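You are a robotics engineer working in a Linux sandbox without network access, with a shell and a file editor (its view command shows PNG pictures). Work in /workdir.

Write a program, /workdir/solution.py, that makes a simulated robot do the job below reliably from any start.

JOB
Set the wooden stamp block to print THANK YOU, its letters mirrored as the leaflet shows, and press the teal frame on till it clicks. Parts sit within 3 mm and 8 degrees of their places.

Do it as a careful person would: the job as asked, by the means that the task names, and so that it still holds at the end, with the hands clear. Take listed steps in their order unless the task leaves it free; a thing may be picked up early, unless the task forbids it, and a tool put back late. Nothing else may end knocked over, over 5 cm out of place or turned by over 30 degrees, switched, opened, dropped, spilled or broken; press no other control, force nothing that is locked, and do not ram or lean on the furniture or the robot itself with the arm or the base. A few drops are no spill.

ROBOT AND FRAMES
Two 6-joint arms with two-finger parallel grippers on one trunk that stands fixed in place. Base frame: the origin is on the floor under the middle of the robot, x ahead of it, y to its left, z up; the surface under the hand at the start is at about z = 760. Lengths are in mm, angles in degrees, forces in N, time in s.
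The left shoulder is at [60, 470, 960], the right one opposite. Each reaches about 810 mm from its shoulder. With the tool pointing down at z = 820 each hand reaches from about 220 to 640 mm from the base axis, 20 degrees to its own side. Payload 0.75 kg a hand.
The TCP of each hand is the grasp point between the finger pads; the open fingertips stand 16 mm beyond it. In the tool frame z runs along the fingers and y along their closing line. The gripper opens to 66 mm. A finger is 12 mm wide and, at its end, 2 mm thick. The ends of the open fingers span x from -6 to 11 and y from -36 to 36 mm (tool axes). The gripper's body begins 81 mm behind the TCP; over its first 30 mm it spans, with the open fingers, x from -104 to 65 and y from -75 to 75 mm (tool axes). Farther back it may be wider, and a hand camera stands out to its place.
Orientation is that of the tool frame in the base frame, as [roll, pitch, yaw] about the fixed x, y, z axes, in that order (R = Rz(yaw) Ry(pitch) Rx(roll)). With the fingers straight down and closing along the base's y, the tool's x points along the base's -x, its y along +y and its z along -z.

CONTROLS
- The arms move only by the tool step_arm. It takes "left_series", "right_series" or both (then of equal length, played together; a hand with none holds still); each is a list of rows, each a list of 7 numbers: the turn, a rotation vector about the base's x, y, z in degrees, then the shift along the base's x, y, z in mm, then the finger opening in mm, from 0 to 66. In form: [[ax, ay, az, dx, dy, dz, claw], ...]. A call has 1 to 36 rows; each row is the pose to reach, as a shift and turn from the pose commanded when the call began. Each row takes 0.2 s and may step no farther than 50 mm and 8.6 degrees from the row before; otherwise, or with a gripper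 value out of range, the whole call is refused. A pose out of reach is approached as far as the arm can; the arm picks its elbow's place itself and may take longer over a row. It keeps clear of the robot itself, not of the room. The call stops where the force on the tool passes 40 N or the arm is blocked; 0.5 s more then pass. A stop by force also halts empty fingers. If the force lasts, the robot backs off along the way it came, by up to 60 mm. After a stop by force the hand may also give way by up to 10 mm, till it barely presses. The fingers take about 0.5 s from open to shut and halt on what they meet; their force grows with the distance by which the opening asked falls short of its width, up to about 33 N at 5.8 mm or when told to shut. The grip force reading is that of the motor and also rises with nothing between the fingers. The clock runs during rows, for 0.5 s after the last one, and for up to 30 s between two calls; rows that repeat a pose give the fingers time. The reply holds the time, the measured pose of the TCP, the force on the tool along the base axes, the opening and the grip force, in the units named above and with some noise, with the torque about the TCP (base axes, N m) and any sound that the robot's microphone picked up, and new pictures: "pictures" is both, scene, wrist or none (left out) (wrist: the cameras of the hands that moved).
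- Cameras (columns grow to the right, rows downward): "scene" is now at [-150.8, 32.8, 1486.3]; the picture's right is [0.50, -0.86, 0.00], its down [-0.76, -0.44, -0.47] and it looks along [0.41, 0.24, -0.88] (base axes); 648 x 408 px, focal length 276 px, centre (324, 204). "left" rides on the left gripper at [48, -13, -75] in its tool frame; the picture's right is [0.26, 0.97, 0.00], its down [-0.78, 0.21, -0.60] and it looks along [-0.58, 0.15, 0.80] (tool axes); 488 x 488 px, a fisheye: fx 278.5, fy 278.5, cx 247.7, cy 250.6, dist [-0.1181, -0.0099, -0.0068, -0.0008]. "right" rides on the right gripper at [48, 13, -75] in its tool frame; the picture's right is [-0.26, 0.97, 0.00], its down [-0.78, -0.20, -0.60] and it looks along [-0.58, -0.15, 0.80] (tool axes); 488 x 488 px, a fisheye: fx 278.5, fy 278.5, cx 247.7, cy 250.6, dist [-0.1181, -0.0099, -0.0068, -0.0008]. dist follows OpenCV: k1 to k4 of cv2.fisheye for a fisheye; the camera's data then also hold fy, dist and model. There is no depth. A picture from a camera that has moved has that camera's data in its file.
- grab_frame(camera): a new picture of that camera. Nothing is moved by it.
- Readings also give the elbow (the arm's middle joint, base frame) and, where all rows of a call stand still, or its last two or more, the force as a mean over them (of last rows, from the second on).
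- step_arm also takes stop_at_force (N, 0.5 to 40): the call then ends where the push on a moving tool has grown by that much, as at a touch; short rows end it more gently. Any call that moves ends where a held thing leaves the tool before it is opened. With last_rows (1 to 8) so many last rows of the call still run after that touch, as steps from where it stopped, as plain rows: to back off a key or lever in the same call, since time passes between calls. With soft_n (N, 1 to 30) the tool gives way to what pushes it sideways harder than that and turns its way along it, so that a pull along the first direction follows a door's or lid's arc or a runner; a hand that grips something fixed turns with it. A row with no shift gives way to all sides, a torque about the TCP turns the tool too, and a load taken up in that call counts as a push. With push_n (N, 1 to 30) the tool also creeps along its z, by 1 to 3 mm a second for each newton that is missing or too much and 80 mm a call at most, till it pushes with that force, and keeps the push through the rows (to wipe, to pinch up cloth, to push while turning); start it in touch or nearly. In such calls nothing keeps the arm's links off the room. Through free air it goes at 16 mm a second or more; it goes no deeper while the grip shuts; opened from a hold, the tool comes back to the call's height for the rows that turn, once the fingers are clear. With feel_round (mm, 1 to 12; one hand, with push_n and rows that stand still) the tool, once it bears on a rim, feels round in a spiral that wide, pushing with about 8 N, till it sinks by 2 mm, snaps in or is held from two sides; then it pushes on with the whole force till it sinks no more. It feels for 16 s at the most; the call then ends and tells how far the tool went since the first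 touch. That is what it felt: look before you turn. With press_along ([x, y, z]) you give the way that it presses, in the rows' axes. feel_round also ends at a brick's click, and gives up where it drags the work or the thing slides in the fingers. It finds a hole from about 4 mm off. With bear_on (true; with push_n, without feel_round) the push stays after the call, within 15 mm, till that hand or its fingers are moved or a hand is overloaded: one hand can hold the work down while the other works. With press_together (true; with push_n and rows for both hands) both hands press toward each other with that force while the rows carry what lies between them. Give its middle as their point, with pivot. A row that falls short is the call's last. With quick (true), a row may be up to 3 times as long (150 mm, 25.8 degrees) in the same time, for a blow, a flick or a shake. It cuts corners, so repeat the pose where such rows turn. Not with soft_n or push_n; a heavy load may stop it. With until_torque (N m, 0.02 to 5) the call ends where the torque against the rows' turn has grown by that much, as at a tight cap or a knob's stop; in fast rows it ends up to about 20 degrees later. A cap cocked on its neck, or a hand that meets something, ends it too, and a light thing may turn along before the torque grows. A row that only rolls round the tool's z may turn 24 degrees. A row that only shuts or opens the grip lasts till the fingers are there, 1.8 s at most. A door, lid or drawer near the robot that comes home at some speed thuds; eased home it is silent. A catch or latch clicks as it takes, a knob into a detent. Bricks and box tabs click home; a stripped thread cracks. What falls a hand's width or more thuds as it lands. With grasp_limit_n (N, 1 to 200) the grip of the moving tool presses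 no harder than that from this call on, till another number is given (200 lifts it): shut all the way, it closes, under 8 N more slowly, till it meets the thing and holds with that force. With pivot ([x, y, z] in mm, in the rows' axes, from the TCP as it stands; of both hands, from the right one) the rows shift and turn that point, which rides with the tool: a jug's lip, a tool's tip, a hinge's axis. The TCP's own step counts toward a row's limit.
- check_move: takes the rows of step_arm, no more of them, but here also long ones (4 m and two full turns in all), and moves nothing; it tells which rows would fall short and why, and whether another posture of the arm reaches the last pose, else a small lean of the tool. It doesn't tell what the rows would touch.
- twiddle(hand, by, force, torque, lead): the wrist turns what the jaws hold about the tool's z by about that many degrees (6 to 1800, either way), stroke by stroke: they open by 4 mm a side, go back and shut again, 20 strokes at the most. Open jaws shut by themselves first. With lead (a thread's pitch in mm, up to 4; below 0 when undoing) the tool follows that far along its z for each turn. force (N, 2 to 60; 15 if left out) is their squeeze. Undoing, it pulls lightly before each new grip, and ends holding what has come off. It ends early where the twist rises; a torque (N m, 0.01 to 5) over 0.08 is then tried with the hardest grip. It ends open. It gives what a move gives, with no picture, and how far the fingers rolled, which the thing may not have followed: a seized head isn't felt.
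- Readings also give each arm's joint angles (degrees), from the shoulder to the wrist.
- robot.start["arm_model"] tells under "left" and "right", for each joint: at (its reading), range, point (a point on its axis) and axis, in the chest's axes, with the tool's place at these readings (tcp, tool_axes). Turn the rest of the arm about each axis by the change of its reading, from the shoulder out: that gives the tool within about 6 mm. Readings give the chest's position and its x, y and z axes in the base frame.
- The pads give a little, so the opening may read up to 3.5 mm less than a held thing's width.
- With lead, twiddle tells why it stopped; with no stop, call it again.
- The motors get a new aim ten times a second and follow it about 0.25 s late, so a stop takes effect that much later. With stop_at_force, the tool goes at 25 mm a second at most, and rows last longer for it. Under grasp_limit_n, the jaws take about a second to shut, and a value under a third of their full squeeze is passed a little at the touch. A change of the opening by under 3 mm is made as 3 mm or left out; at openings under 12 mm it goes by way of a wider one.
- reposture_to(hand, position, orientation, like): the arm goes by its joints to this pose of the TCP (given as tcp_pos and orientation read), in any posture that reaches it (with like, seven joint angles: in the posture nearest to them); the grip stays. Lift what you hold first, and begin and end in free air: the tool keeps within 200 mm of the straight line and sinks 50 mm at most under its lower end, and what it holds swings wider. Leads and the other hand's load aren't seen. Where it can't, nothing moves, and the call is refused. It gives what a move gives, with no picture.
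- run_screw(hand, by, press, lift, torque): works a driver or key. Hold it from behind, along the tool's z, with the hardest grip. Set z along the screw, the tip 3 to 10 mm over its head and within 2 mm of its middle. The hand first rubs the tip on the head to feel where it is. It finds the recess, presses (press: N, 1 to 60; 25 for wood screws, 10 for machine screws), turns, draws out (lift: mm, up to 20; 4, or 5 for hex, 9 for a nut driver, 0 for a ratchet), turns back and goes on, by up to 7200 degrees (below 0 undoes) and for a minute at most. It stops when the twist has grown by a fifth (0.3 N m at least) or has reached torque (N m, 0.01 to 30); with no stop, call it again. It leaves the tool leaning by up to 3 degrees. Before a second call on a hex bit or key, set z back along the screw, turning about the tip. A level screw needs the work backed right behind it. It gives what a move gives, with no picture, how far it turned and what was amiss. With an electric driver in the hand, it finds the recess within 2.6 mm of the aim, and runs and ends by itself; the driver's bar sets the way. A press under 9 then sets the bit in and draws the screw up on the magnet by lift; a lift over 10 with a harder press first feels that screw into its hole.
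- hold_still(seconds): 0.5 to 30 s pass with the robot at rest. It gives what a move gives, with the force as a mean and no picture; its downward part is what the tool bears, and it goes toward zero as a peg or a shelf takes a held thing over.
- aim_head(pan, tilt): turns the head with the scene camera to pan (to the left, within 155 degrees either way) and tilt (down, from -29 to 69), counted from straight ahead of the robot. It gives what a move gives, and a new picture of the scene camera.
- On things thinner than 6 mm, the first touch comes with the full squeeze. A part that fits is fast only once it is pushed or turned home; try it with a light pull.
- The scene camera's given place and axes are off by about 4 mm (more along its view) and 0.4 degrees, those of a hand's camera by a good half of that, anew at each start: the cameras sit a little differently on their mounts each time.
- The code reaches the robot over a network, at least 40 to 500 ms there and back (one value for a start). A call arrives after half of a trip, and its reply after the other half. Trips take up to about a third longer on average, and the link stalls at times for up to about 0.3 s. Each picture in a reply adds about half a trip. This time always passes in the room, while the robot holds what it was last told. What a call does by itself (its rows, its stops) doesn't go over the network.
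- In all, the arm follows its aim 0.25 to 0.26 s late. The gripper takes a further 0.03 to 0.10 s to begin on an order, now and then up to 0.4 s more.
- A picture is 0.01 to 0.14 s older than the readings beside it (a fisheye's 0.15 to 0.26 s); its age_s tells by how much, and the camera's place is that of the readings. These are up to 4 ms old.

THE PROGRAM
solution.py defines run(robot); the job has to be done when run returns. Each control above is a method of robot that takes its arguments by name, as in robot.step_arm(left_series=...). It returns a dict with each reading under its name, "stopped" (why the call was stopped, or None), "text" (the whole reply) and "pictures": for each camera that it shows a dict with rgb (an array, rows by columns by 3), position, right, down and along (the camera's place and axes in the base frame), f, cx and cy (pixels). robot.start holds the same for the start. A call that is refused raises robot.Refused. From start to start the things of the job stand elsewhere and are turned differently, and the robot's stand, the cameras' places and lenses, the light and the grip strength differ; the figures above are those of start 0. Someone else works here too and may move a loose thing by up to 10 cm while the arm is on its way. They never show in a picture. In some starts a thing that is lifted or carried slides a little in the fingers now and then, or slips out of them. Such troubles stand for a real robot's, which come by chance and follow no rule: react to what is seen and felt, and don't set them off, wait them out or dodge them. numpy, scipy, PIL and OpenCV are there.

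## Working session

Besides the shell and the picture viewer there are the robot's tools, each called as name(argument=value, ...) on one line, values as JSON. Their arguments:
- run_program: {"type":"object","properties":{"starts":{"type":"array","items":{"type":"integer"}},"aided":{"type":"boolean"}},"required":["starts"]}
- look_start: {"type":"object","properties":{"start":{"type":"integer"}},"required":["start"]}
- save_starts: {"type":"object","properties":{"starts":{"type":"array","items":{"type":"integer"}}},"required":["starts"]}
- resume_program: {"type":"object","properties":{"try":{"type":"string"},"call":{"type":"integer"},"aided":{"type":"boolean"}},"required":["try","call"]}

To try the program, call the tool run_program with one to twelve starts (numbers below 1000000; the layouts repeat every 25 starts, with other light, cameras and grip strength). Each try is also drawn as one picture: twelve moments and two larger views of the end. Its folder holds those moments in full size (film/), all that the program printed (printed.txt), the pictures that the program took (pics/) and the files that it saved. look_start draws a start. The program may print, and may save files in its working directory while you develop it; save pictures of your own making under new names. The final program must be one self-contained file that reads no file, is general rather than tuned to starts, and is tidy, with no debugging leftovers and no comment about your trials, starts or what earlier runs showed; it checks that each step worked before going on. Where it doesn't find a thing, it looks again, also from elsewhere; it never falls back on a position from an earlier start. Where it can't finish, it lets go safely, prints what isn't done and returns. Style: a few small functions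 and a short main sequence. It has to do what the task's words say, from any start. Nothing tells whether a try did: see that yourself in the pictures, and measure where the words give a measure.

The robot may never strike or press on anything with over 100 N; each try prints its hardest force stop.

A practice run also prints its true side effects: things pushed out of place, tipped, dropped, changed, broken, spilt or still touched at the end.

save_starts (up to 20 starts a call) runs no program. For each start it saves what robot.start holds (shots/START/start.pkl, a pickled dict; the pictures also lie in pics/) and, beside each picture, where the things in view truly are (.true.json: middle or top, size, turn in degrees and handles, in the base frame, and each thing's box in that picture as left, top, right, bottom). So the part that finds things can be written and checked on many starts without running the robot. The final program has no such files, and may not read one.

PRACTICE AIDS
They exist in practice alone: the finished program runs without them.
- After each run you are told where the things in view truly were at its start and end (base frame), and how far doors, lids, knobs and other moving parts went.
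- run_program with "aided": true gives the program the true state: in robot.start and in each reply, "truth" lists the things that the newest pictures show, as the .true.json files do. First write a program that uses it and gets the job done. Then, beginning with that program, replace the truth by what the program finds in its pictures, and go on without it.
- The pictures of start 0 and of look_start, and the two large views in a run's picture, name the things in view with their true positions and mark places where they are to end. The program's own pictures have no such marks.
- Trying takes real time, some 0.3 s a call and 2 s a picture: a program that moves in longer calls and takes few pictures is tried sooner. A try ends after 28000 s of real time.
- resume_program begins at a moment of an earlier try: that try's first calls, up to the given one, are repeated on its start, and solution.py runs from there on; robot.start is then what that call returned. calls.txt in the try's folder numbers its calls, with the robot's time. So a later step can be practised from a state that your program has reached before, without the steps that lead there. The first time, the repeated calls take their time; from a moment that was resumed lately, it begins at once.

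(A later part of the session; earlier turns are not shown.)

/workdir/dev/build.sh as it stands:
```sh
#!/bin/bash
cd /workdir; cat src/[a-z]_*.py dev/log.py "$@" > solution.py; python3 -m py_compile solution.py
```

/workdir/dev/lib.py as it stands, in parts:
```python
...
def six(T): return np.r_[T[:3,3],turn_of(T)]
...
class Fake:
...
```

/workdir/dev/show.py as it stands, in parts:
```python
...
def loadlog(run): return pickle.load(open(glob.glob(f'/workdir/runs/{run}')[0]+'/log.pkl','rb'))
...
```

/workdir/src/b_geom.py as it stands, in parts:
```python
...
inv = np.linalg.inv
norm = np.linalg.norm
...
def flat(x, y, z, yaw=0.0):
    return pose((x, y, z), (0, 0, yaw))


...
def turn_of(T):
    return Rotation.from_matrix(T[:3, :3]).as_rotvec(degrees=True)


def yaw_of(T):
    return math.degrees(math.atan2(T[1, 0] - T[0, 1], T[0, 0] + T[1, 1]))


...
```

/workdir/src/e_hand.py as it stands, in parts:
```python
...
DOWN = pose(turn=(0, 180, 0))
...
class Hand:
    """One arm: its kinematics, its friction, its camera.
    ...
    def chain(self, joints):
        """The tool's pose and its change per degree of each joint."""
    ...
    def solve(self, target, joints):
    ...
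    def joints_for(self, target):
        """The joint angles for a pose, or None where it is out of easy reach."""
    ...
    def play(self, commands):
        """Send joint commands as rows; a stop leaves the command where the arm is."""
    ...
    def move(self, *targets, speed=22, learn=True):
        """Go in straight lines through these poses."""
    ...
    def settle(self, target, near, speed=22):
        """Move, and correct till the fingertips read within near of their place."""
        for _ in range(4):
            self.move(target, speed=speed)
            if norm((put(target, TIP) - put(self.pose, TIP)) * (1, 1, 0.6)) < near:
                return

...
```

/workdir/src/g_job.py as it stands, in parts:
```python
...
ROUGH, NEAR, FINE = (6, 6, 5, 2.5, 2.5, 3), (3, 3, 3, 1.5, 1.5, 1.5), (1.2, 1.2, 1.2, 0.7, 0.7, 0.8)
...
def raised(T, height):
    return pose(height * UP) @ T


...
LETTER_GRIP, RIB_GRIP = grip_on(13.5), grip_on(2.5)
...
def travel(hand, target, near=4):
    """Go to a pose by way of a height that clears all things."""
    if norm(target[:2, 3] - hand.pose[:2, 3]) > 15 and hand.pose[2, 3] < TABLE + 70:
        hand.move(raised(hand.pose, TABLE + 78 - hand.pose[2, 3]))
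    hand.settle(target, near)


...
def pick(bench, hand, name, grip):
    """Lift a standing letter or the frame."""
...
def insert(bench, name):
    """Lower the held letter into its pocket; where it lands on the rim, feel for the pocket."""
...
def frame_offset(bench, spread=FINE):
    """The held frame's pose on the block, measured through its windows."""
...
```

View /tmp/a.png

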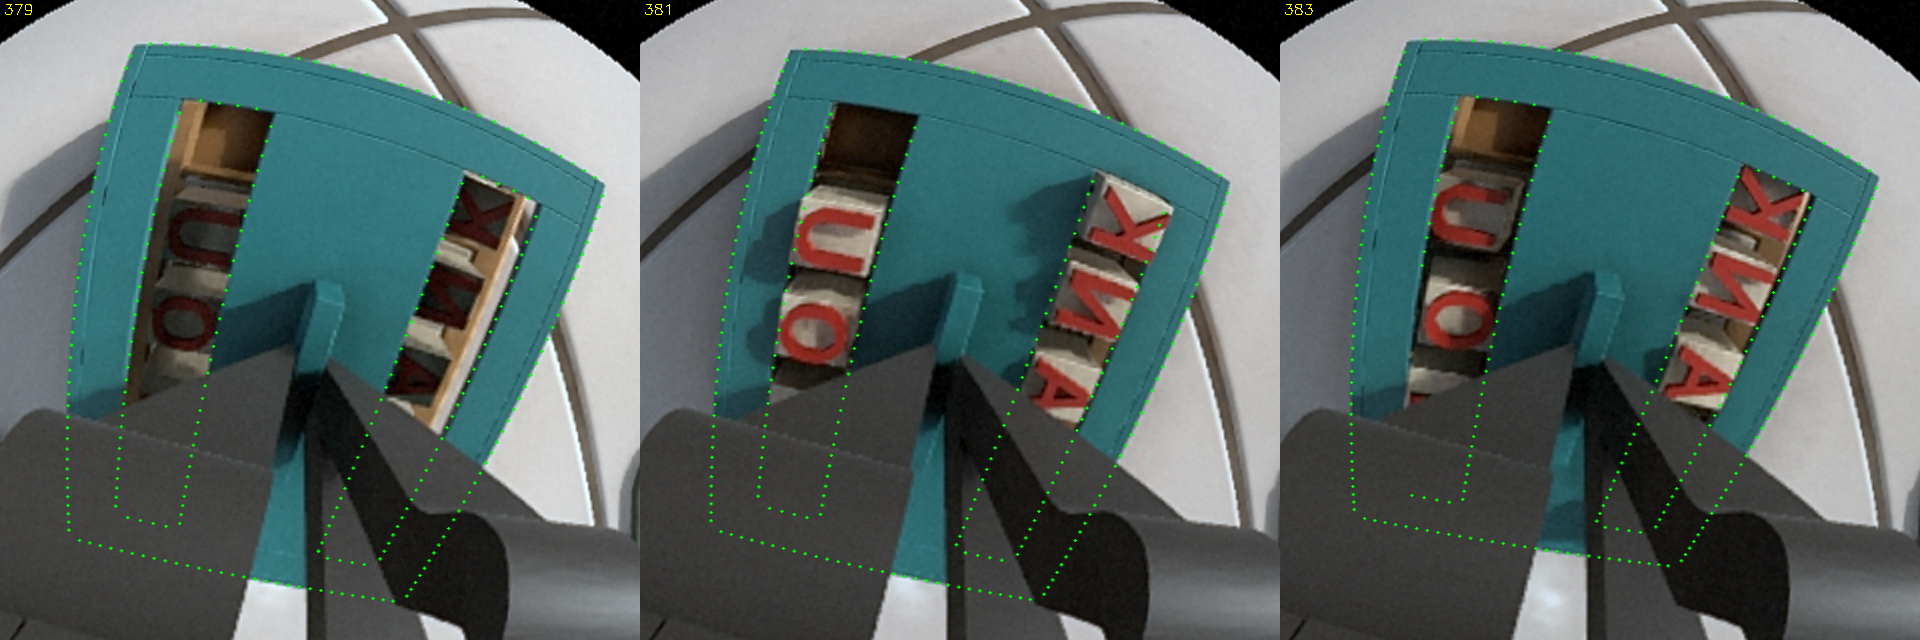

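```bash
cd /workdir && cat > dev/fr.py <<'E'
from show import *
for run in sys.argv[1:]:
  for d in sorted(glob.glob(f'/workdir/runs/{run}')):
    L=loadlog(os.path.basename(d)); print('==',os.path.basename(d))
    on=False; line=''
    for e in L:
        k=e['kind']
        if k=='held' and e['name']=='frame':
            on=True; line+=f" held{six(DOWN@e['held'])[[0,2,3,4]]} {e['share']:.2f}"
        if not on: continue
        if k=='miss': line+=f"miss{six(e['T'])[:3]}"
        if k=='through': line+=f" blk{six(e['T'])[:3]} {e['share']:.2f}"
        if k=='end': print(e['call'],six(e['T']),f"F{e['force']:5.1f}",line); line=''
        if k=='trouble': print(e['call'],e['text'])
        if k=='call' and e['rep'].get('heard'): print(e['call'],e['rep']['heard'])
E
python3 dev/fr.py '019_*' '017_*' '018_*'
```

```text
== 019_start15
376 [  0.1  -0.2  33.2   1.1   1.1  -0.3] F -8.9  held[ -5.0 -19.2   0.1   0.4] 0.78 blk[ -0.1  -1.1   0.3] 0.55
378 [  0.3  -0.7  27.5   0.3  -0.6   0.3] F  4.2  held[ -5.0 -19.2   0.2   0.4] 0.78 blk[  0.2   0.2  -0.3] 0.73
380 [ -0.2  -0.2  15.6  -0.2   0.2   0.2] F  5.6 miss[ -0.4   0.0  15.4] held[ -5.1 -19.0   0.2   0.3] 0.74 blk[ -0.1   0.3  -0.0] 0.74
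382 [ -0.6  -0.0   5.8   0.0   0.0   0.2] F  4.8 miss[ -0.6   0.1   5.7] held[ -5.1 -19.1   0.2   0.3] 0.62 blk[  0.0   0.1  -0.2] 0.65
385 snap
387 [ -0.0   0.0   2.4   1.2   0.9   0.4] F  7.7  held[ -5.3 -18.9   0.3   1.6] 0.62 blk[  2.0   2.5   0.5] 0.57
== 019_start23
376 [ -0.6   1.6  31.8   2.4   1.1  -0.0] F -6.1  held[ -3.5 -18.9   0.3  -0.1] 0.71 blk[  1.1  -2.4   0.2] 0.58
379 [ -0.1  -1.3  26.5   0.3   0.4  -0.0] F  0.6  held[ -3.5 -18.9   0.5  -0.0] 0.72 blk[ -0.2   0.1  -0.4] 0.68
381 [  0.4   1.5  18.5   0.6  -0.4   0.1] F  8.9 miss[  0.6   2.4  19.1] held[ -3.5 -18.9   0.7  -0.1] 0.71 blk[  0.1   0.8   0.7] 0.74
383 [  0.6   0.2  18.4   0.4  -0.4   0.2] F  6.6 miss[  0.3  -0.3  18.3] held[ -3.5 -19.0   1.0  -0.2] 0.69 blk[ -0.4  -0.3  -0.3] 0.76
385 [  0.3   1.3  18.6   0.5  -0.0  -0.1] F  6.3 miss[  0.5   1.1  18.7] held[ -3.4 -19.0   1.2  -0.2] 0.74 blk[  0.3  -0.2   0.1] 0.70
387 [  0.5  -0.0  18.3   0.6  -0.3  -0.3] F  7.3 miss[  0.6   0.4  18.3] held[ -3.4 -19.0   1.2  -0.5] 0.70 blk[  0.1   0.5  -0.1] 0.78
389 [  0.5   0.1  18.5   0.0  -0.8   0.1] F  6.5 miss[  0.4  -0.0  18.6] held[ -3.4 -19.0   0.9  -0.8] 0.68 blk[ -0.2  -0.2   0.1] 0.78
391 [ -0.5   0.9  18.8  -0.2  -0.6   0.3] F  6.1 miss[ -1.5  -1.7  18.4] held[ -3.3 -19.0   1.2  -1.2] 0.73 blk[ -1.0  -2.5  -0.5] 0.75
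393 [  0.2   0.4  17.4   0.7  -1.1   0.6] F  6.0 miss[  0.2   0.6  17.8] held[ -3.3 -19.0   1.1  -1.4] 0.71 blk[ -0.2   0.1   0.4] 0.73
395 [  0.4   0.7  18.9   0.2   0.3  -0.3] F  7.6 miss[  0.3   0.3  18.5] held[ -3.2 -19.0   0.9  -1.4] 0.72 blk[  0.1  -0.3  -0.4] 0.77
397 [  0.3  -0.4  18.0  -0.4  -0.0  -0.2] F  6.5 miss[  0.6   0.1  17.8] held[ -3.3 -19.1   0.3  -1.5] 0.68 blk[  0.3   0.6  -0.3] 0.71
399 [  0.1  -0.3  16.3  -0.2   0.1   0.2] F  4.9 miss[ -0.0  -0.4  16.6] held[ -3.2 -19.0   0.1  -1.4] 0.72 blk[ -0.0  -0.1   0.4] 0.77
401 [  0.6   0.5   8.6   0.2  -0.5  -0.2] F  6.7 miss[  0.6   1.4   8.5] held[ -3.3 -19.2  -0.3  -1.6] 0.60 blk[ -0.1   0.7  -0.3] 0.69
403 [  0.8   0.5   8.4  -0.0  -0.5  -0.0] F  6.5 miss[  0.4   0.0   8.4] held[ -3.3 -19.1  -0.4  -1.8] 0.61 blk[ -0.4  -0.4   0.1] 0.76
405 [  1.3   0.3   8.5   0.5  -0.4  -0.0] F  8.6 miss[  0.1   0.0   8.7] held[ -3.2 -19.1  -0.3  -1.9] 0.60 blk[ -1.2  -0.3   0.2] 0.67
407 [  1.4  -0.1   8.4   0.4   0.0  -0.2] F  8.8 miss[  0.6   0.5   8.6] held[ -3.2 -19.1  -0.3  -2.0] 0.63 blk[ -0.8   0.6   0.2] 0.57
409 [  1.1   0.0   8.2   0.8  -0.1   0.1] F 11.5 miss[  0.0  -0.8   7.9] held[ -3.2 -19.2   0.0  -2.0] 0.61 blk[ -1.1  -1.0  -0.3] 0.68
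411 [  0.3   0.2   6.5   0.3  -0.1   0.1] F  4.4 miss[  0.3  -0.3   6.5] held[ -3.2 -19.1   0.1  -2.1] 0.62 blk[  0.0  -0.4  -0.0] 0.71
414 snap
416 [  0.3   0.0   2.3   2.2  -0.4   0.4] F  6.5  held[ -3.2 -19.0   0.9  -2.4] 0.58 blk[  1.8   2.9   0.4] 0.67
== 019_start4
391 [  2.0   0.6  34.1  -0.6  -0.4   0.0] F  4.5  held[ -2.8 -18.0   0.1   0.2] 0.78 blk[ -0.8   1.1   0.4] 0.63
393 [ -1.0   0.4  26.8  -0.0  -0.6  -0.0] F  3.2  held[ -2.8 -18.0  -0.0   0.2] 0.77 blk[  0.0  -0.5  -0.1] 0.75
395 [  0.9   0.5  14.9   0.4  -0.4  -0.2] F  4.6 miss[  0.7   1.0  14.8] held[ -2.8 -17.8  -0.1   0.2] 0.78 blk[ -0.4   0.3   0.1] 0.79
397 [  0.7   0.1   5.8   0.6  -0.3  -0.0] F  4.4 miss[  0.8   0.8   6.0] held[ -2.9 -17.9  -0.2   0.1] 0.63 blk[  0.1   0.6   0.1] 0.77
400 snap
402 [  0.5   0.0   3.3   1.0  -0.7   0.2] F  7.2  held[ -2.9 -17.8   0.9   0.4] 0.60 blk[  1.5  -2.8  -0.3] 0.75
== 019_start5
368 [  0.0   0.0  35.9   2.8   1.0  -0.2] F -5.0  held[ -3.8 -19.5   0.1  -0.1] 0.77 blk[ -0.1  -3.5  -1.9] 0.54
371 [ -0.5  -3.9  24.4   0.4   0.0   0.1] F -0.1  held[ -3.8 -19.5   0.0  -0.1] 0.77 blk[  0.8   1.1   1.4] 0.69
373 [ -0.6   2.4  20.8   0.5  -0.2   0.3] F 10.8 miss[ -0.7   3.1  21.0] held[ -3.9 -19.3  -0.5   0.3] 0.77 blk[ -0.4   0.6   0.3] 0.68
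375 [ -0.3   1.1  18.6   1.0  -0.6  -0.2] F  8.9 miss[ -0.2   1.3  19.1] held[ -3.9 -19.4  -0.2   0.3] 0.78 blk[  0.0   0.0   0.4] 0.71
377 [  0.4   1.1  18.5   0.5  -0.0  -0.3] F  9.1 miss[  0.5   0.8  18.7] held[ -3.9 -19.4   0.2   0.3] 0.78 blk[  0.2  -0.1   0.2] 0.69
379 [ -0.2  -0.2  18.1   0.4  -0.7   0.3] F  6.4 miss[ -0.5  -0.3  18.4] held[ -3.9 -19.4   0.2   0.3] 0.75 blk[ -0.4   0.0   0.4] 0.69
381 [ -0.0  -0.2  17.2   0.4   0.2  -0.2] F  4.1 miss[  0.2  -0.3  16.6] held[ -3.9 -19.4   0.5   0.4] 0.74 blk[  0.2  -0.1  -0.6] 0.73
383 [ -0.5   0.3   7.9  -0.4  -0.4  -0.1] F  5.6 miss[ -0.6   2.1   7.4] held[ -3.8 -19.4  -0.4   0.0] 0.66 blk[ -0.0   1.6  -0.5] 0.63
385 [  0.2   0.2   8.6   0.4  -0.1  -0.1] F 10.5 miss[ -0.2   0.5   8.8] held[ -3.8 -19.4  -0.3  -0.2] 0.65 blk[ -0.4   0.2   0.2] 0.65
387 [  0.3   0.4   8.0  -0.2  -0.0  -0.1] F  7.0 miss[  0.6   0.4   7.7] held[ -3.8 -19.4  -0.7  -0.3] 0.65 blk[  0.4  -0.1  -0.3] 0.64
389 [  0.2   0.1   6.7   0.6  -0.1   0.1] F  4.9 miss[  0.0   0.0   6.7] held[ -3.8 -19.4  -0.7  -0.3] 0.64 blk[ -0.2  -0.0  -0.0] 0.60
392 snap
394 [ -0.1  -0.2   2.6   1.5   0.5   0.2] F  6.5  held[ -3.8 -19.3  -0.6  -0.2] 0.60 blk[  0.8   1.1   0.6] 0.58
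== 019_start6
395 [  0.4   1.1  33.6  -0.3  -1.0  -0.0] F -6.3  held[ -3.3 -18.3   0.1  -0.0] 0.79 blk[ -0.9   0.4   0.2] 0.57
398 [ -0.4   0.5  26.9   0.0   0.7   0.2] F  1.6  held[ -3.3 -18.3   0.1   0.0] 0.79 blk[  0.6  -0.0   0.4] 0.70
400 [  0.7   0.4  14.4   0.5  -0.1  -0.1] F  4.8 miss[  0.8   0.4  14.0] held[ -3.3 -18.3  -0.1   0.1] 0.71 blk[  0.1  -0.2  -0.3] 0.76
402 [  0.4  -0.0   4.4   0.7   0.1   0.4] F  6.5 miss[  0.4   0.2   4.7] held[ -3.4 -18.3   0.2   0.1] 0.64 blk[ -0.1   0.2   0.1] 0.74
405 snap
407 [  0.1  -0.1   3.3   1.3  -0.1   0.6] F  6.1  held[ -3.6 -18.2   0.8   1.0] 0.63 blk[  2.2  -0.8  -0.5] 0.69
== 019_start7
377 [  1.7   0.8  33.0   0.9  -0.5   0.1] F -5.4  held[ -2.4 -18.2  -0.0   0.4] 0.77 blk[ -1.4  -0.4   0.2] 0.48
379 [ -0.1  -0.4  28.2  -0.0  -0.6  -0.1] F  5.7  held[ -2.4 -18.1   0.1   0.4] 0.76 blk[  0.2  -0.1  -0.1] 0.65
381 [  1.6   0.3  14.5   1.4  -3.0  -0.7] F 11.5 miss[  1.8   0.8  20.0] held[ -2.1 -23.5   1.4  -2.6] 0.70 blk[  0.6   0.5   0.2] 0.57
383 [  3.6  -0.1  16.8  -4.3   6.5   1.2] F 17.5 miss[  5.1   3.0  16.5] held[ -3.5 -22.8  -3.0   5.2] 0.75 blk[  0.2   2.4   0.4] 0.48
== 017_start2
20 [ -0.4   0.6  34.3   0.5  -1.0  -0.4] F -8.6  held[ -3.1 -17.1   0.2  -0.0] 0.77 blk[ -1.2  -0.2  -0.2] 0.59
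23 [ -1.6   0.7  26.6   0.5  -0.1   0.1] F  1.8  held[ -3.1 -17.1   0.2  -0.0] 0.76 blk[  0.9  -0.7   0.8] 0.74
25 [  1.5  -1.4  21.0   0.9   0.1  -0.3] F 13.3 miss[  1.7  -1.3  21.1] held[ -3.2 -17.2   1.4   0.7] 0.76 blk[ -0.0   0.3   0.0] 0.76
27 [  1.1  -0.4  21.2   0.1   0.3  -0.1] F 11.7 miss[  0.9  -0.9  21.2] held[ -3.3 -17.1   2.3   1.2] 0.75 blk[ -0.1  -0.2   0.0] 0.80
29 [  0.3  -0.7  21.6  -0.9  -0.1   0.4] F 11.5 miss[  0.6  -1.0  21.7] held[ -3.3 -17.1   2.3   1.5] 0.75 blk[  0.2  -0.2   0.2] 0.70
31 [ -0.3   1.4  20.1  -2.1  -0.3  -0.5] F 11.5 miss[ -0.4   1.6  20.0] held[ -3.4 -17.0   0.9   1.5] 0.77 blk[ -0.2   0.2   0.0] 0.69
33 [ -0.0   1.8  19.1  -0.5   0.1   0.1] F  9.6 miss[  0.2   1.8  18.8] held[ -3.3 -17.0   0.8   1.6] 0.74 blk[  0.3   0.1  -0.3] 0.70
35 [ -0.0  -1.4  21.4  -0.4  -0.0   0.1] F 14.7 miss[  0.5  -1.9  21.0] held[ -3.4 -16.9   0.9   2.1] 0.74 blk[  0.5  -0.5  -0.3] 0.78
37 [  0.1  -0.4  21.4  -0.5  -0.0  -0.2] F 13.1 miss[  0.1  -0.4  21.4] held[ -3.4 -16.9   0.9   2.3] 0.74 blk[  0.1   0.0  -0.0] 0.77
39 [ -0.1  -0.5  21.3  -0.3   0.3  -0.1] F 15.3 miss[ -0.0  -0.6  21.3] held[ -3.4 -16.9   1.0   2.5] 0.75 blk[  0.1  -0.1   0.0] 0.76
41 [ -0.5   0.1  21.4  -0.3   0.4   0.0] F 16.0 miss[ -0.1  -0.2  21.3] held[ -3.5 -16.8   1.1   3.3] 0.74 blk[  0.3  -0.2   0.0] 0.75
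43 [ -0.1   0.7  21.4  -2.1   0.3  -0.3] F 12.0 miss[  0.2   0.4  21.2] held[ -3.6 -16.9   0.1   3.5] 0.77 blk[  0.4  -0.2  -0.2] 0.67
45 [ -0.3  -1.3  21.7   0.0  -0.2  -0.4] F 12.8 miss[ -0.2  -1.0  22.2] held[ -3.6 -16.9   0.2   3.9] 0.73 blk[ -0.1   0.2   0.5] 0.79
47 [ -0.1   0.1  21.3  -0.1   0.5   0.2] F 13.7 miss[ -0.1  -0.2  20.9] held[ -3.7 -16.8   0.4   4.9] 0.73 blk[ -0.2  -0.3  -0.3] 0.74
== 018_start2
21 [  1.6   0.6  32.3  -0.5  -0.7   0.4] F -4.7  held[ -2.1 -17.1   0.1  -0.1] 0.76 blk[ -1.4  -0.5   0.4] 0.63
24 [ -0.9  -1.3  28.1   0.0  -0.6   0.2] F  3.0  held[ -2.1 -17.0   0.3  -0.2] 0.77 blk[  0.2   0.1  -0.2] 0.74
26 [  1.0  -0.7  15.8  -0.1  -0.6  -0.2] F  6.1 miss[  1.5  -0.8  16.0] held[ -2.2 -17.0   0.3  -0.2] 0.68 blk[  0.3  -0.2   0.2] 0.80
28 [  1.2  -0.9   9.1   0.6   0.2   0.1] F 12.2 miss[  1.6  -1.1   9.1] held[ -2.2 -17.1   1.0   0.1] 0.63 blk[  0.4  -0.2  -0.1] 0.82
30 [  0.4  -0.6   5.2  -0.1   0.6  -0.1] F  4.3 miss[ -0.2   0.4   5.4] held[ -2.2 -17.1   1.1   0.4] 0.58 blk[ -0.7   1.0   0.2] 0.79
32 [  0.3  -0.8   3.8   0.5   0.4  -0.0] F 12.1  held[ -2.2 -17.1   1.9   0.3] 0.58 blk[  0.5  -0.3   0.0] 0.78
34 [  0.3  -0.9   3.8   0.4   0.5  -0.0] F 19.2  held[ -2.3 -17.0   2.1   0.4] 0.58 blk[  0.4  -0.5  -0.0] 0.79
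36 [  0.4  -0.9   3.7   0.2   0.5  -0.0] F 23.0  held[ -2.3 -17.0   2.4   0.7] 0.59 blk[  0.9  -1.3  -0.1] 0.80
37 snap
38 [ -0.0  -0.6   3.1  -0.2   0.1  -0.2] F 31.2  held[ -2.4 -16.9   3.3   1.2] 0.58 blk[  2.4  -2.8  -0.0] 0.77
40 pop
```

```bash
cd /workdir && for s in 23 5 7; do echo start $s; python3 dev/show.py 019_start$s seated,follow 345 366 | cut -c1-130; done; python3 - <<'E'
import sys; sys.path.insert(0,'/workdir/dev')
from lib import *
h=Hand(Fake(23),'left')
q=h.joints_for(flat(430,170,825,-42)@DOWN)
print(q); print(h.chain(q)[1])
E
```

```text
start 23
346 left 5 miss [ -1.9   2.8  -5.8] dq [ -0.0  -3.5  -1.7  -0.0   5.2   0.1]
347 left 1 miss [  0.3   0.9   0.8] dq [ -0.0  -1.0  -0.8  -0.0   1.8   0.0]
348 left 15 miss [  0.8  -0.3  -0.1] dq [-18.3  -9.3  15.4   0.9  -6.7 -29.9]
350 left 3 miss [ -0.4  -1.7   0.7] dq [  0.1   0.5   1.9  -0.0  -3.6  -0.3]
351 left 1 miss [  0.5   0.4   1.1] dq [ -0.2   0.9   0.8   0.1  -1.7  -0.1]
353 left 2 miss [  0.1  -0.3   0.5] dq [  0.4   0.2   0.8  -0.7  -1.3   0.6]
354 left 10 miss [ -0.3  -0.2   0.5] dq [ -0.0   1.1   0.8  -0.0  -2.1   0.4]
357 left 6 miss [ -1.9   1.7  -2.9] dq [ -0.0  -3.1  -1.5  -0.0   4.5   0.0]
358 seated name=U T=[  0.1  -0.0  -0.0  -0.1  -0.3   0.1] share=0.79
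359 left 5 miss [ -1.4   0.3  -0.7] dq [  2.1  10.1 -23.6   0.6  14.1   1.8]
361 seated name=T T=[  0.6   0.0   0.2   0.1   0.5  -0.5] share=0.81
361 seated name=H T=[  0.1   0.0   0.0  -0.1   0.0   0.2] share=0.84
361 seated name=A T=[  0.1  -0.1  -0.0   0.0   0.0  -0.2] share=0.79
361 seated name=N T=[  0.1  -0.3  -0.1   0.2   0.1  -0.3] share=0.75
361 seated name=K T=[  0.0  -0.2  -0.0   0.2   0.1   0.2] share=0.77
361 seated name=Y T=[  0.0  -0.0   0.0   0.1  -0.1  -0.4] share=0.76
361 seated name=O T=[ -0.1  -0.0  -0.1   0.0   0.0   0.1] share=0.85
361 seated name=U T=[ -0.0   0.0  -0.2   0.0  -0.0  -0.3] share=0.84
362 left 3 miss [  1.7  -1.0  -0.3] dq [ -2.1  -2.0   8.1   0.5  -5.9  -2.5]
364 left 13 miss [  1.4  -0.6   2.1] dq [-15.5 -17.7  33.6   0.7 -15.7  14.9]
start 5
345 left 2 miss [ -0.2  -0.1   0.3] dq [ -0.1   0.4   0.2  -0.0  -0.7   0.2]
346 left 10 miss [  0.4   0.5   0.1] dq [ -0.1   1.7   0.1   0.2  -1.6  -0.2]
349 left 6 miss [ -0.6   1.3   0.8] dq [  0.0  -3.8  -1.3  -0.3   5.1   0.5]
350 seated name=U T=[  0.1   0.0   0.1   0.0  -0.4  -0.2] share=0.79
351 left 5 miss [ -1.0   0.6  -3.9] dq [  4.9   5.1 -13.2  -0.4   8.1   5.1]
353 seated name=T T=[  0.4   0.1   0.1  -0.0   0.3  -0.0] share=0.84
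353 seated name=H T=[  0.1  -0.1   0.0   0.0  -0.0  -0.6] share=0.82
353 seated name=A T=[ -0.0  -0.1   0.1   0.1  -0.1  -0.1] share=0.71
353 seated name=N T=[  0.1  -0.1   0.0   0.0   0.1   0.2] share=0.74
353 seated name=K T=[ -0.1   0.2   0.1  -0.1  -0.0  -0.3] share=0.75
353 seated name=Y T=[  0.3   0.0   0.1   0.0   0.1   0.1] share=0.76
353 seated name=O T=[ -0.2  -0.2  -0.1   0.1  -0.1   0.0] share=0.83
353 seated name=U T=[  0.0   0.0  -0.2   0.0  -0.0  -0.2] share=0.83
354 left 3 miss [  1.4  -0.8   1.2] dq [ -2.9   0.4   3.5   0.2  -3.8  -3.3]
356 left 11 miss [  2.6   0.2   1.3] dq [-23.7  -3.9   8.5  -0.8  -3.6  -1.3]
359 left 5 miss [ -0.0  -0.4   0.7] dq [  0.1   0.2   5.7   0.4  -8.9  -2.9]
361 left 4 miss [ -0.3   0.2   1.2] dq [ -0.1   2.5   0.3  -0.4  -2.9   0.4]
363 left 5 miss [ -1.3   1.0   0.4] dq [ -0.0  -5.0  -1.4  -0.3   6.4   0.4]
364 left 2 miss [ -0.2   0.4   0.8] dq [  0.0  -2.6  -1.3  -0.1   4.0   0.2]
365 left 12 miss [ -1.3   1.4  -3.4] dq [ 24.6   5.6  -8.0  -0.6   1.0   5.5]
366 left 3 miss [  1.6  -1.8  -0.2] dq [  0.0   1.2   0.3   0.0  -1.7  -0.2]
start 7
345 left 5 miss [ -0.7   1.4  -5.1] dq [ -0.0  -3.6  -1.6  -0.0   5.2   0.0]
346 left 1 miss [ -0.5   1.4  -2.8] dq [  0.0  -1.1  -0.9   0.0   1.9  -0.0]
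347 left 17 miss [  2.9  -2.8   4.8] dq [-18.6 -22.7  38.9  -0.2 -17.1  27.7]
348 left 1 miss [  2.1  -0.4   2.9] dq [  0.0   0.3   0.6  -0.1  -0.2   0.1]
350 left 3 miss [  0.7   0.2   1.9] dq [ -0.2   0.7   2.2   0.6  -4.1  -1.0]
351 left 1 miss [ -0.1  -0.8   0.3] dq [  0.1   1.4   0.7  -0.1  -2.0  -0.1]
353 left 2 miss [  0.7  -0.0  -0.0] dq [ -0.4   0.3   0.1   0.6  -0.3  -0.9]
354 left 10 miss [  0.5  -0.3   1.7] dq [  0.2   1.5   0.5  -0.2  -2.0   0.3]
357 left 6 miss [ -1.1   1.2  -0.4] dq [ -0.0  -3.8  -1.4  -0.1   5.2   0.1]
358 seated name=U T=[  0.2  -0.2   0.0   0.0   0.1   0.6] share=0.85
359 left 5 miss [ -1.9   1.1  -0.9] dq [ -3.1   7.5 -16.7  -0.6  10.9  -2.5]
361 seated name=T T=[  0.5  -0.2   0.1   0.2   0.4  -0.4] share=0.88
361 seated name=H T=[  0.2  -0.2  -0.0  -0.0   0.1   1.4] share=0.88
361 seated name=A T=[  0.1  -0.0   0.1   0.1  -0.0  -0.0] share=0.84
361 seated name=N T=[  0.1  -0.3  -0.0   0.1   0.1   0.5] share=0.82
361 seated name=K T=[  0.0  -0.2   0.0   0.1   0.1   0.1] share=0.84
361 seated name=Y T=[  0.3  -0.1   0.1   0.1   0.1   0.7] share=0.84
361 seated name=O T=[ -0.1   0.0  -0.0  -0.1  -0.0  -0.1] share=0.86
361 seated name=U T=[  0.2  -0.0   0.0  -0.0   0.2   0.2] share=0.89
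362 left 2 miss [  2.3  -1.6   2.2] dq [ -0.1  -1.7   7.6   0.5  -5.9  -0.6]
363 left 1 miss [  1.1  -0.4   2.0] dq [  0.1  -0.2   0.9  -0.1  -0.7   0.1]
365 left 15 miss [  0.0   0.7  -2.1] dq [-29.1  -1.6   4.4  -1.1  -2.8  24.1]
[39.05 34.   86.15 -0.   59.9  -2.99]
[[-5.24 -1.83 -4.75 -1.9  -2.71  0.  ]
 [-6.46  1.48  3.85 -2.34  2.2   0.  ]
 [-0.   -8.31 -4.53 -0.    0.    0.  ]
 [ 0.    0.63  0.63 -0.67  0.63  0.  ]
 [ 0.    0.78  0.78  0.54  0.78 -0.  ]
 [-1.    0.    0.    0.5   0.    1.  ]]
```

```bash
cd /workdir && cat > dev/x4.py <<'E'
def trim(self, target, sink=0.0):
    jacobian = self.chain(self.joints)[1]
    place = self.pose @ self.held
    error = np.r_[(target - place)[:2, 3], yaw_of(target @ inv(place))]
    step = np.linalg.solve(jacobian, (0, 0, -sink, 0, 0, 0))
    step[3:] += 0.8 * np.linalg.solve(jacobian[[0, 1, 5], 3:], error)
    q0 = self.joints
    self.play([self.command + step] * 2)
    off = inv(target) @ self.pose @ self.held
    print(CALLS[0], 'sink', sink, np.round(np.r_[off[:3, 3], turn_of(off)], 2), 'step', np.round(step, 2), 'dq', np.round(self.joints - q0, 2), 'F', self.force)
    return off
Hand.trim = trim
def fit_frame(bench):
    np.set_printoptions(suppress=True, linewidth=200)
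    hand = bench.left
    pick(bench, hand, "frame", RIB_GRIP)
    hand.move(raised(hand.pose, 25))
    travel(hand, raised(bench.at["block"], 48) @ inv(hand.held))
    for cycle in range(3):
        hand.settle(raised(bench.at["block"], 36) @ inv(hand.held), 1.5, speed=5)
        frame_offset(bench, NEAR)
        hand.move(raised(bench.at["block"], 28) @ inv(hand.held), speed=3)
        for low in (25, 23.5, 13, 6):
            o = frame_offset(bench, FINE); print('seen', np.round(np.r_[o[:3, 3], turn_of(o)], 2))
            for k in range(14):
                off = inv(bench.at["block"]) @ hand.pose @ hand.held
                good = norm(off[:2, 3]) < 0.3 and abs(yaw_of(off)) < 0.2
                if good and off[2, 3] < low + 0.5 or hand.force > 9: break
                hand.trim(bench.at["block"], 1.5 if good or off[2, 3] > 26 else 0)
        o = frame_offset(bench, FINE); print('seen', np.round(np.r_[o[:3, 3], turn_of(o)], 2))
        hand.move(raised(bench.at["block"], 40) @ inv(hand.held), speed=4)
E
dev/build.sh dev/resume.py dev/x4.py; grep -n "^357" runs/019_start23/calls.txt
```

```text
357:357 669.2 s step_arm
```

resume_program(try="019_start23", call=357)

```text
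start 23: the program ran to its end; ended at 877 s after 190 calls; force stops 0; side effects: stamp frame is still touched; picture: runs/020_start23/film.png
truly, at the start (base frame, mm): wooden stamp block middle [445.0, 86.0, 772.0], turned -106.0 degrees; letter a block middle [474.0, -73.0, 776.0], turned -94.0 degrees; letter h block middle [471.0, -121.0, 776.0], turned -94.0 degrees; letter k block middle [468.0, -169.0, 776.0], turned -94.0 degrees; letter n block middle [465.0, -217.0, 776.0], turned -94.0 degrees; letter o block middle [425.0, -70.0, 776.0], turned -94.0 degrees; letter t block middle [421.0, -118.0, 776.0], turned -94.0 degrees; letter u block middle [418.0, -166.0, 776.0], turned -94.0 degrees; letter y block middle [415.0, -214.0, 776.0], turned -94.0 degrees; teal keeper frame middle [457.0, 252.0, 772.0], turned 111.0 degrees; green type tray middle [445.0, -144.0, 765.0], turned -94.0 degrees; scalloped lunch box front wall middle [363.0, -552.0, 913.0], turned to 71.9 degrees (shut 0.0, open 90.0); scalloped lunch box right front flap middle [272.0, -587.0, 899.0], turned to 82.6 degrees (shut 0.0, open 90.0)
truly, at the end (base frame, mm): wooden stamp block middle [451.0, 88.0, 772.0], turned -105.0 degrees; letter a block middle [476.0, 81.0, 790.0], turned -105.0 degrees; letter k block middle [486.0, 122.0, 790.0], turned -105.0 degrees; letter n block middle [481.0, 102.0, 790.0], turned -105.0 degrees; letter o block middle [425.0, 95.0, 790.0], turned -105.0 degrees; letter u block middle [431.0, 115.0, 790.0], turned -105.0 degrees; letter y block middle [420.0, 74.0, 790.0], turned -105.0 degrees; teal keeper frame middle [448.0, 90.0, 822.0], turned 75.0 degrees; green type tray middle [445.0, -143.0, 765.0],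 turned -94.0 degrees; scalloped lunch box front wall middle [363.0, -552.0, 913.0], turned to 71.9 degrees (shut 0.0, open 90.0); scalloped lunch box right front flap middle [272.0, -587.0, 899.0], turned to 82.6 degrees (shut 0.0, open 90.0); scalloped lunch box left front flap middle [457.0, -579.0, 900.0], turned to 82.5 degrees (shut 0.0, open 90.0); scalloped lunch box middle [365.0, -603.0, 820.0], turned -178.0 degrees; scalloped lunch box right wall middle [265.0, -629.0, 845.0], turned to 69.4 degrees (shut 0.0, open 90.0); lid stamp leaflet middle [800.0, 167.0, 895.0], turned -91.0 degrees; rubber stamp middle [605.0, -495.0, 799.0], turned -82.0 degrees
truly, parts that move: scalloped lunch box front wall turns from 0 (shut) to 90 (open) degrees: 71.9 at the start, 71.9 to 71.9 on the way, 71.9 at the end; scalloped lunch box right front flap turns from 0 (shut) to 90 (open) degrees: 82.6 at the start, 82.6 to 82.6 on the way, 82.6 at the end; scalloped lunch box left front flap turns from 0 (shut) to 90 (open) degrees: 82.5 at the start, 82.5 to 82.5 on the way, 82.5 at the end; scalloped lunch box right wall turns from 0 (shut) to 90 (open) degrees: 69.4 at the start, 69.4 to 69.4 on the way, 69.4 at the end; scalloped lunch box left wall turns from 0 (shut) to 90 (open) degrees: 69 at the start, 69 to 69 on the way, 69 at the end
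[ 0.    0.01  0.01  0.   -0.01 -0.  ] F 1.8
171 sink 0 [ 0.66 -0.96 19.82 -0.57 -0.85 -0.17] step [-0.   -0.    0.   -0.05 -0.05  0.14] dq [-0.04 -0.02  0.05  0.09 -0.08 -0.07] F 1.3
172 sink 0 [ 0.62 -0.74 19.83 -0.45 -0.85  0.03] step [-0.   -0.    0.   -0.04 -0.03  0.13] dq [ 0.01 -0.04  0.08 -0.07 -0.13  0.23] F 1.7
173 sink 0 [ 0.6  -0.64 19.74 -0.45 -0.85  0.03] step [-0.   -0.    0.   -0.    0.01 -0.04] dq [-0.01  0.02 -0.03  0.    0.   -0.01] F 0.7
seen [ 0.68 -0.38 19.47 -0.24 -0.64  0.15]
175 sink 0 [ 0.66 -0.28 19.37 -0.24 -0.64  0.15] step [-0.   -0.    0.    0.04  0.09 -0.15] dq [-0.01  0.02 -0.03  0.    0.   -0.01] F 1.8
176 sink 0 [ 0.8   0.1  19.28 -0.14 -0.64  0.15] step [-0.   -0.    0.    0.06  0.1  -0.15] dq [ 0.01  0.02 -0.02 -0.06 -0.09  0.04] F 2.5
177 sink 0 [-0.11 -1.49 18.66 -0.55 -0.45 -0.15] step [-0.   -0.    0.    0.08  0.19 -0.16] dq [-0.01  0.02  0.07  0.06  0.37 -0.34] F 0.6
178 sink 0 [ 0.31 -0.83 18.67 -0.35 -0.55 -0.15] step [-0.   -0.    0.    0.05 -0.23  0.1 ] dq [ 0.01 -0.01  0.03 -0.02 -0.24  0.02] F 0.1
179 sink 0 [ 0.38 -0.62 18.77 -0.35 -0.55 -0.15] step [-0.   -0.    0.    0.05 -0.05  0.09] dq [-0.01  0.04 -0.1  -0.    0.06 -0.  ] F 0.3
180 sink 0 [ 0.45 -0.52 18.78 -0.33 -0.54  0.25] step [-0.   -0.    0.    0.06 -0.    0.09] dq [ 0.01  0.02 -0.04 -0.02 -0.    0.41] F 1.7
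181 sink 0 [ 0.45 -0.51 18.78 -0.35 -0.54 -0.05] step [-0.   -0.    0.    0.06  0.03 -0.23] dq [-0.01  0.01 -0.02  0.01  0.02 -0.31] F 0.4
182 sink 0 [ 0.53 -0.39 18.78 -0.35 -0.54 -0.05] step [-0.   -0.    0.    0.06  0.03  0.01] dq [ 0.    0.03 -0.06 -0.    0.03  0.  ] F 0.8
183 sink 0 [ 0.61 -1.37 18.74 -0.54 -0.54  0.05] step [-0.   -0.    0.    0.06  0.06  0.01] dq [ 0.02 -0.03  0.06  0.11  0.14  0.08] F -1.0
184 sink 0 [ 0.9  -1.11 18.84 -0.54 -0.64  0.05] step [-0.   -0.    0.   -0.08 -0.12 -0.02] dq [-0.02  0.03 -0.07  0.09 -0.01 -0.05] F 0.8
185 sink 0 [ 0.9  -1.11 18.84 -0.55 -0.64 -0.05] step [-0.   -0.    0.   -0.11 -0.03 -0.01] dq [-0.    0.   -0.01  0.    0.01 -0.1 ] F 0.0
186 sink 0 [ 1.06 -0.85 18.94 -0.45 -0.64 -0.05] step [-0.   -0.    0.   -0.11 -0.03  0.07] dq [ 0.02 -0.01 -0.   -0.06 -0.08  0.04] F 0.8
187 sink 0 [ 1.14 -0.73 19.04 -0.45 -0.64 -0.05] step [-0.   -0.    0.   -0.11  0.04  0.07] dq [ 0.    0.02 -0.07 -0.    0.04  0.  ] F 0.6
188 sink 0 [ 1.12 -0.63 19.05 -0.45 -0.64 -0.05] step [-0.   -0.    0.   -0.11  0.07  0.07] dq [-0.01  0.02 -0.03  0.    0.02 -0.01] F 1.1
seen [ 1.18 -0.52 19.18 -0.22 -0.75  0.07]
cpu 4
```

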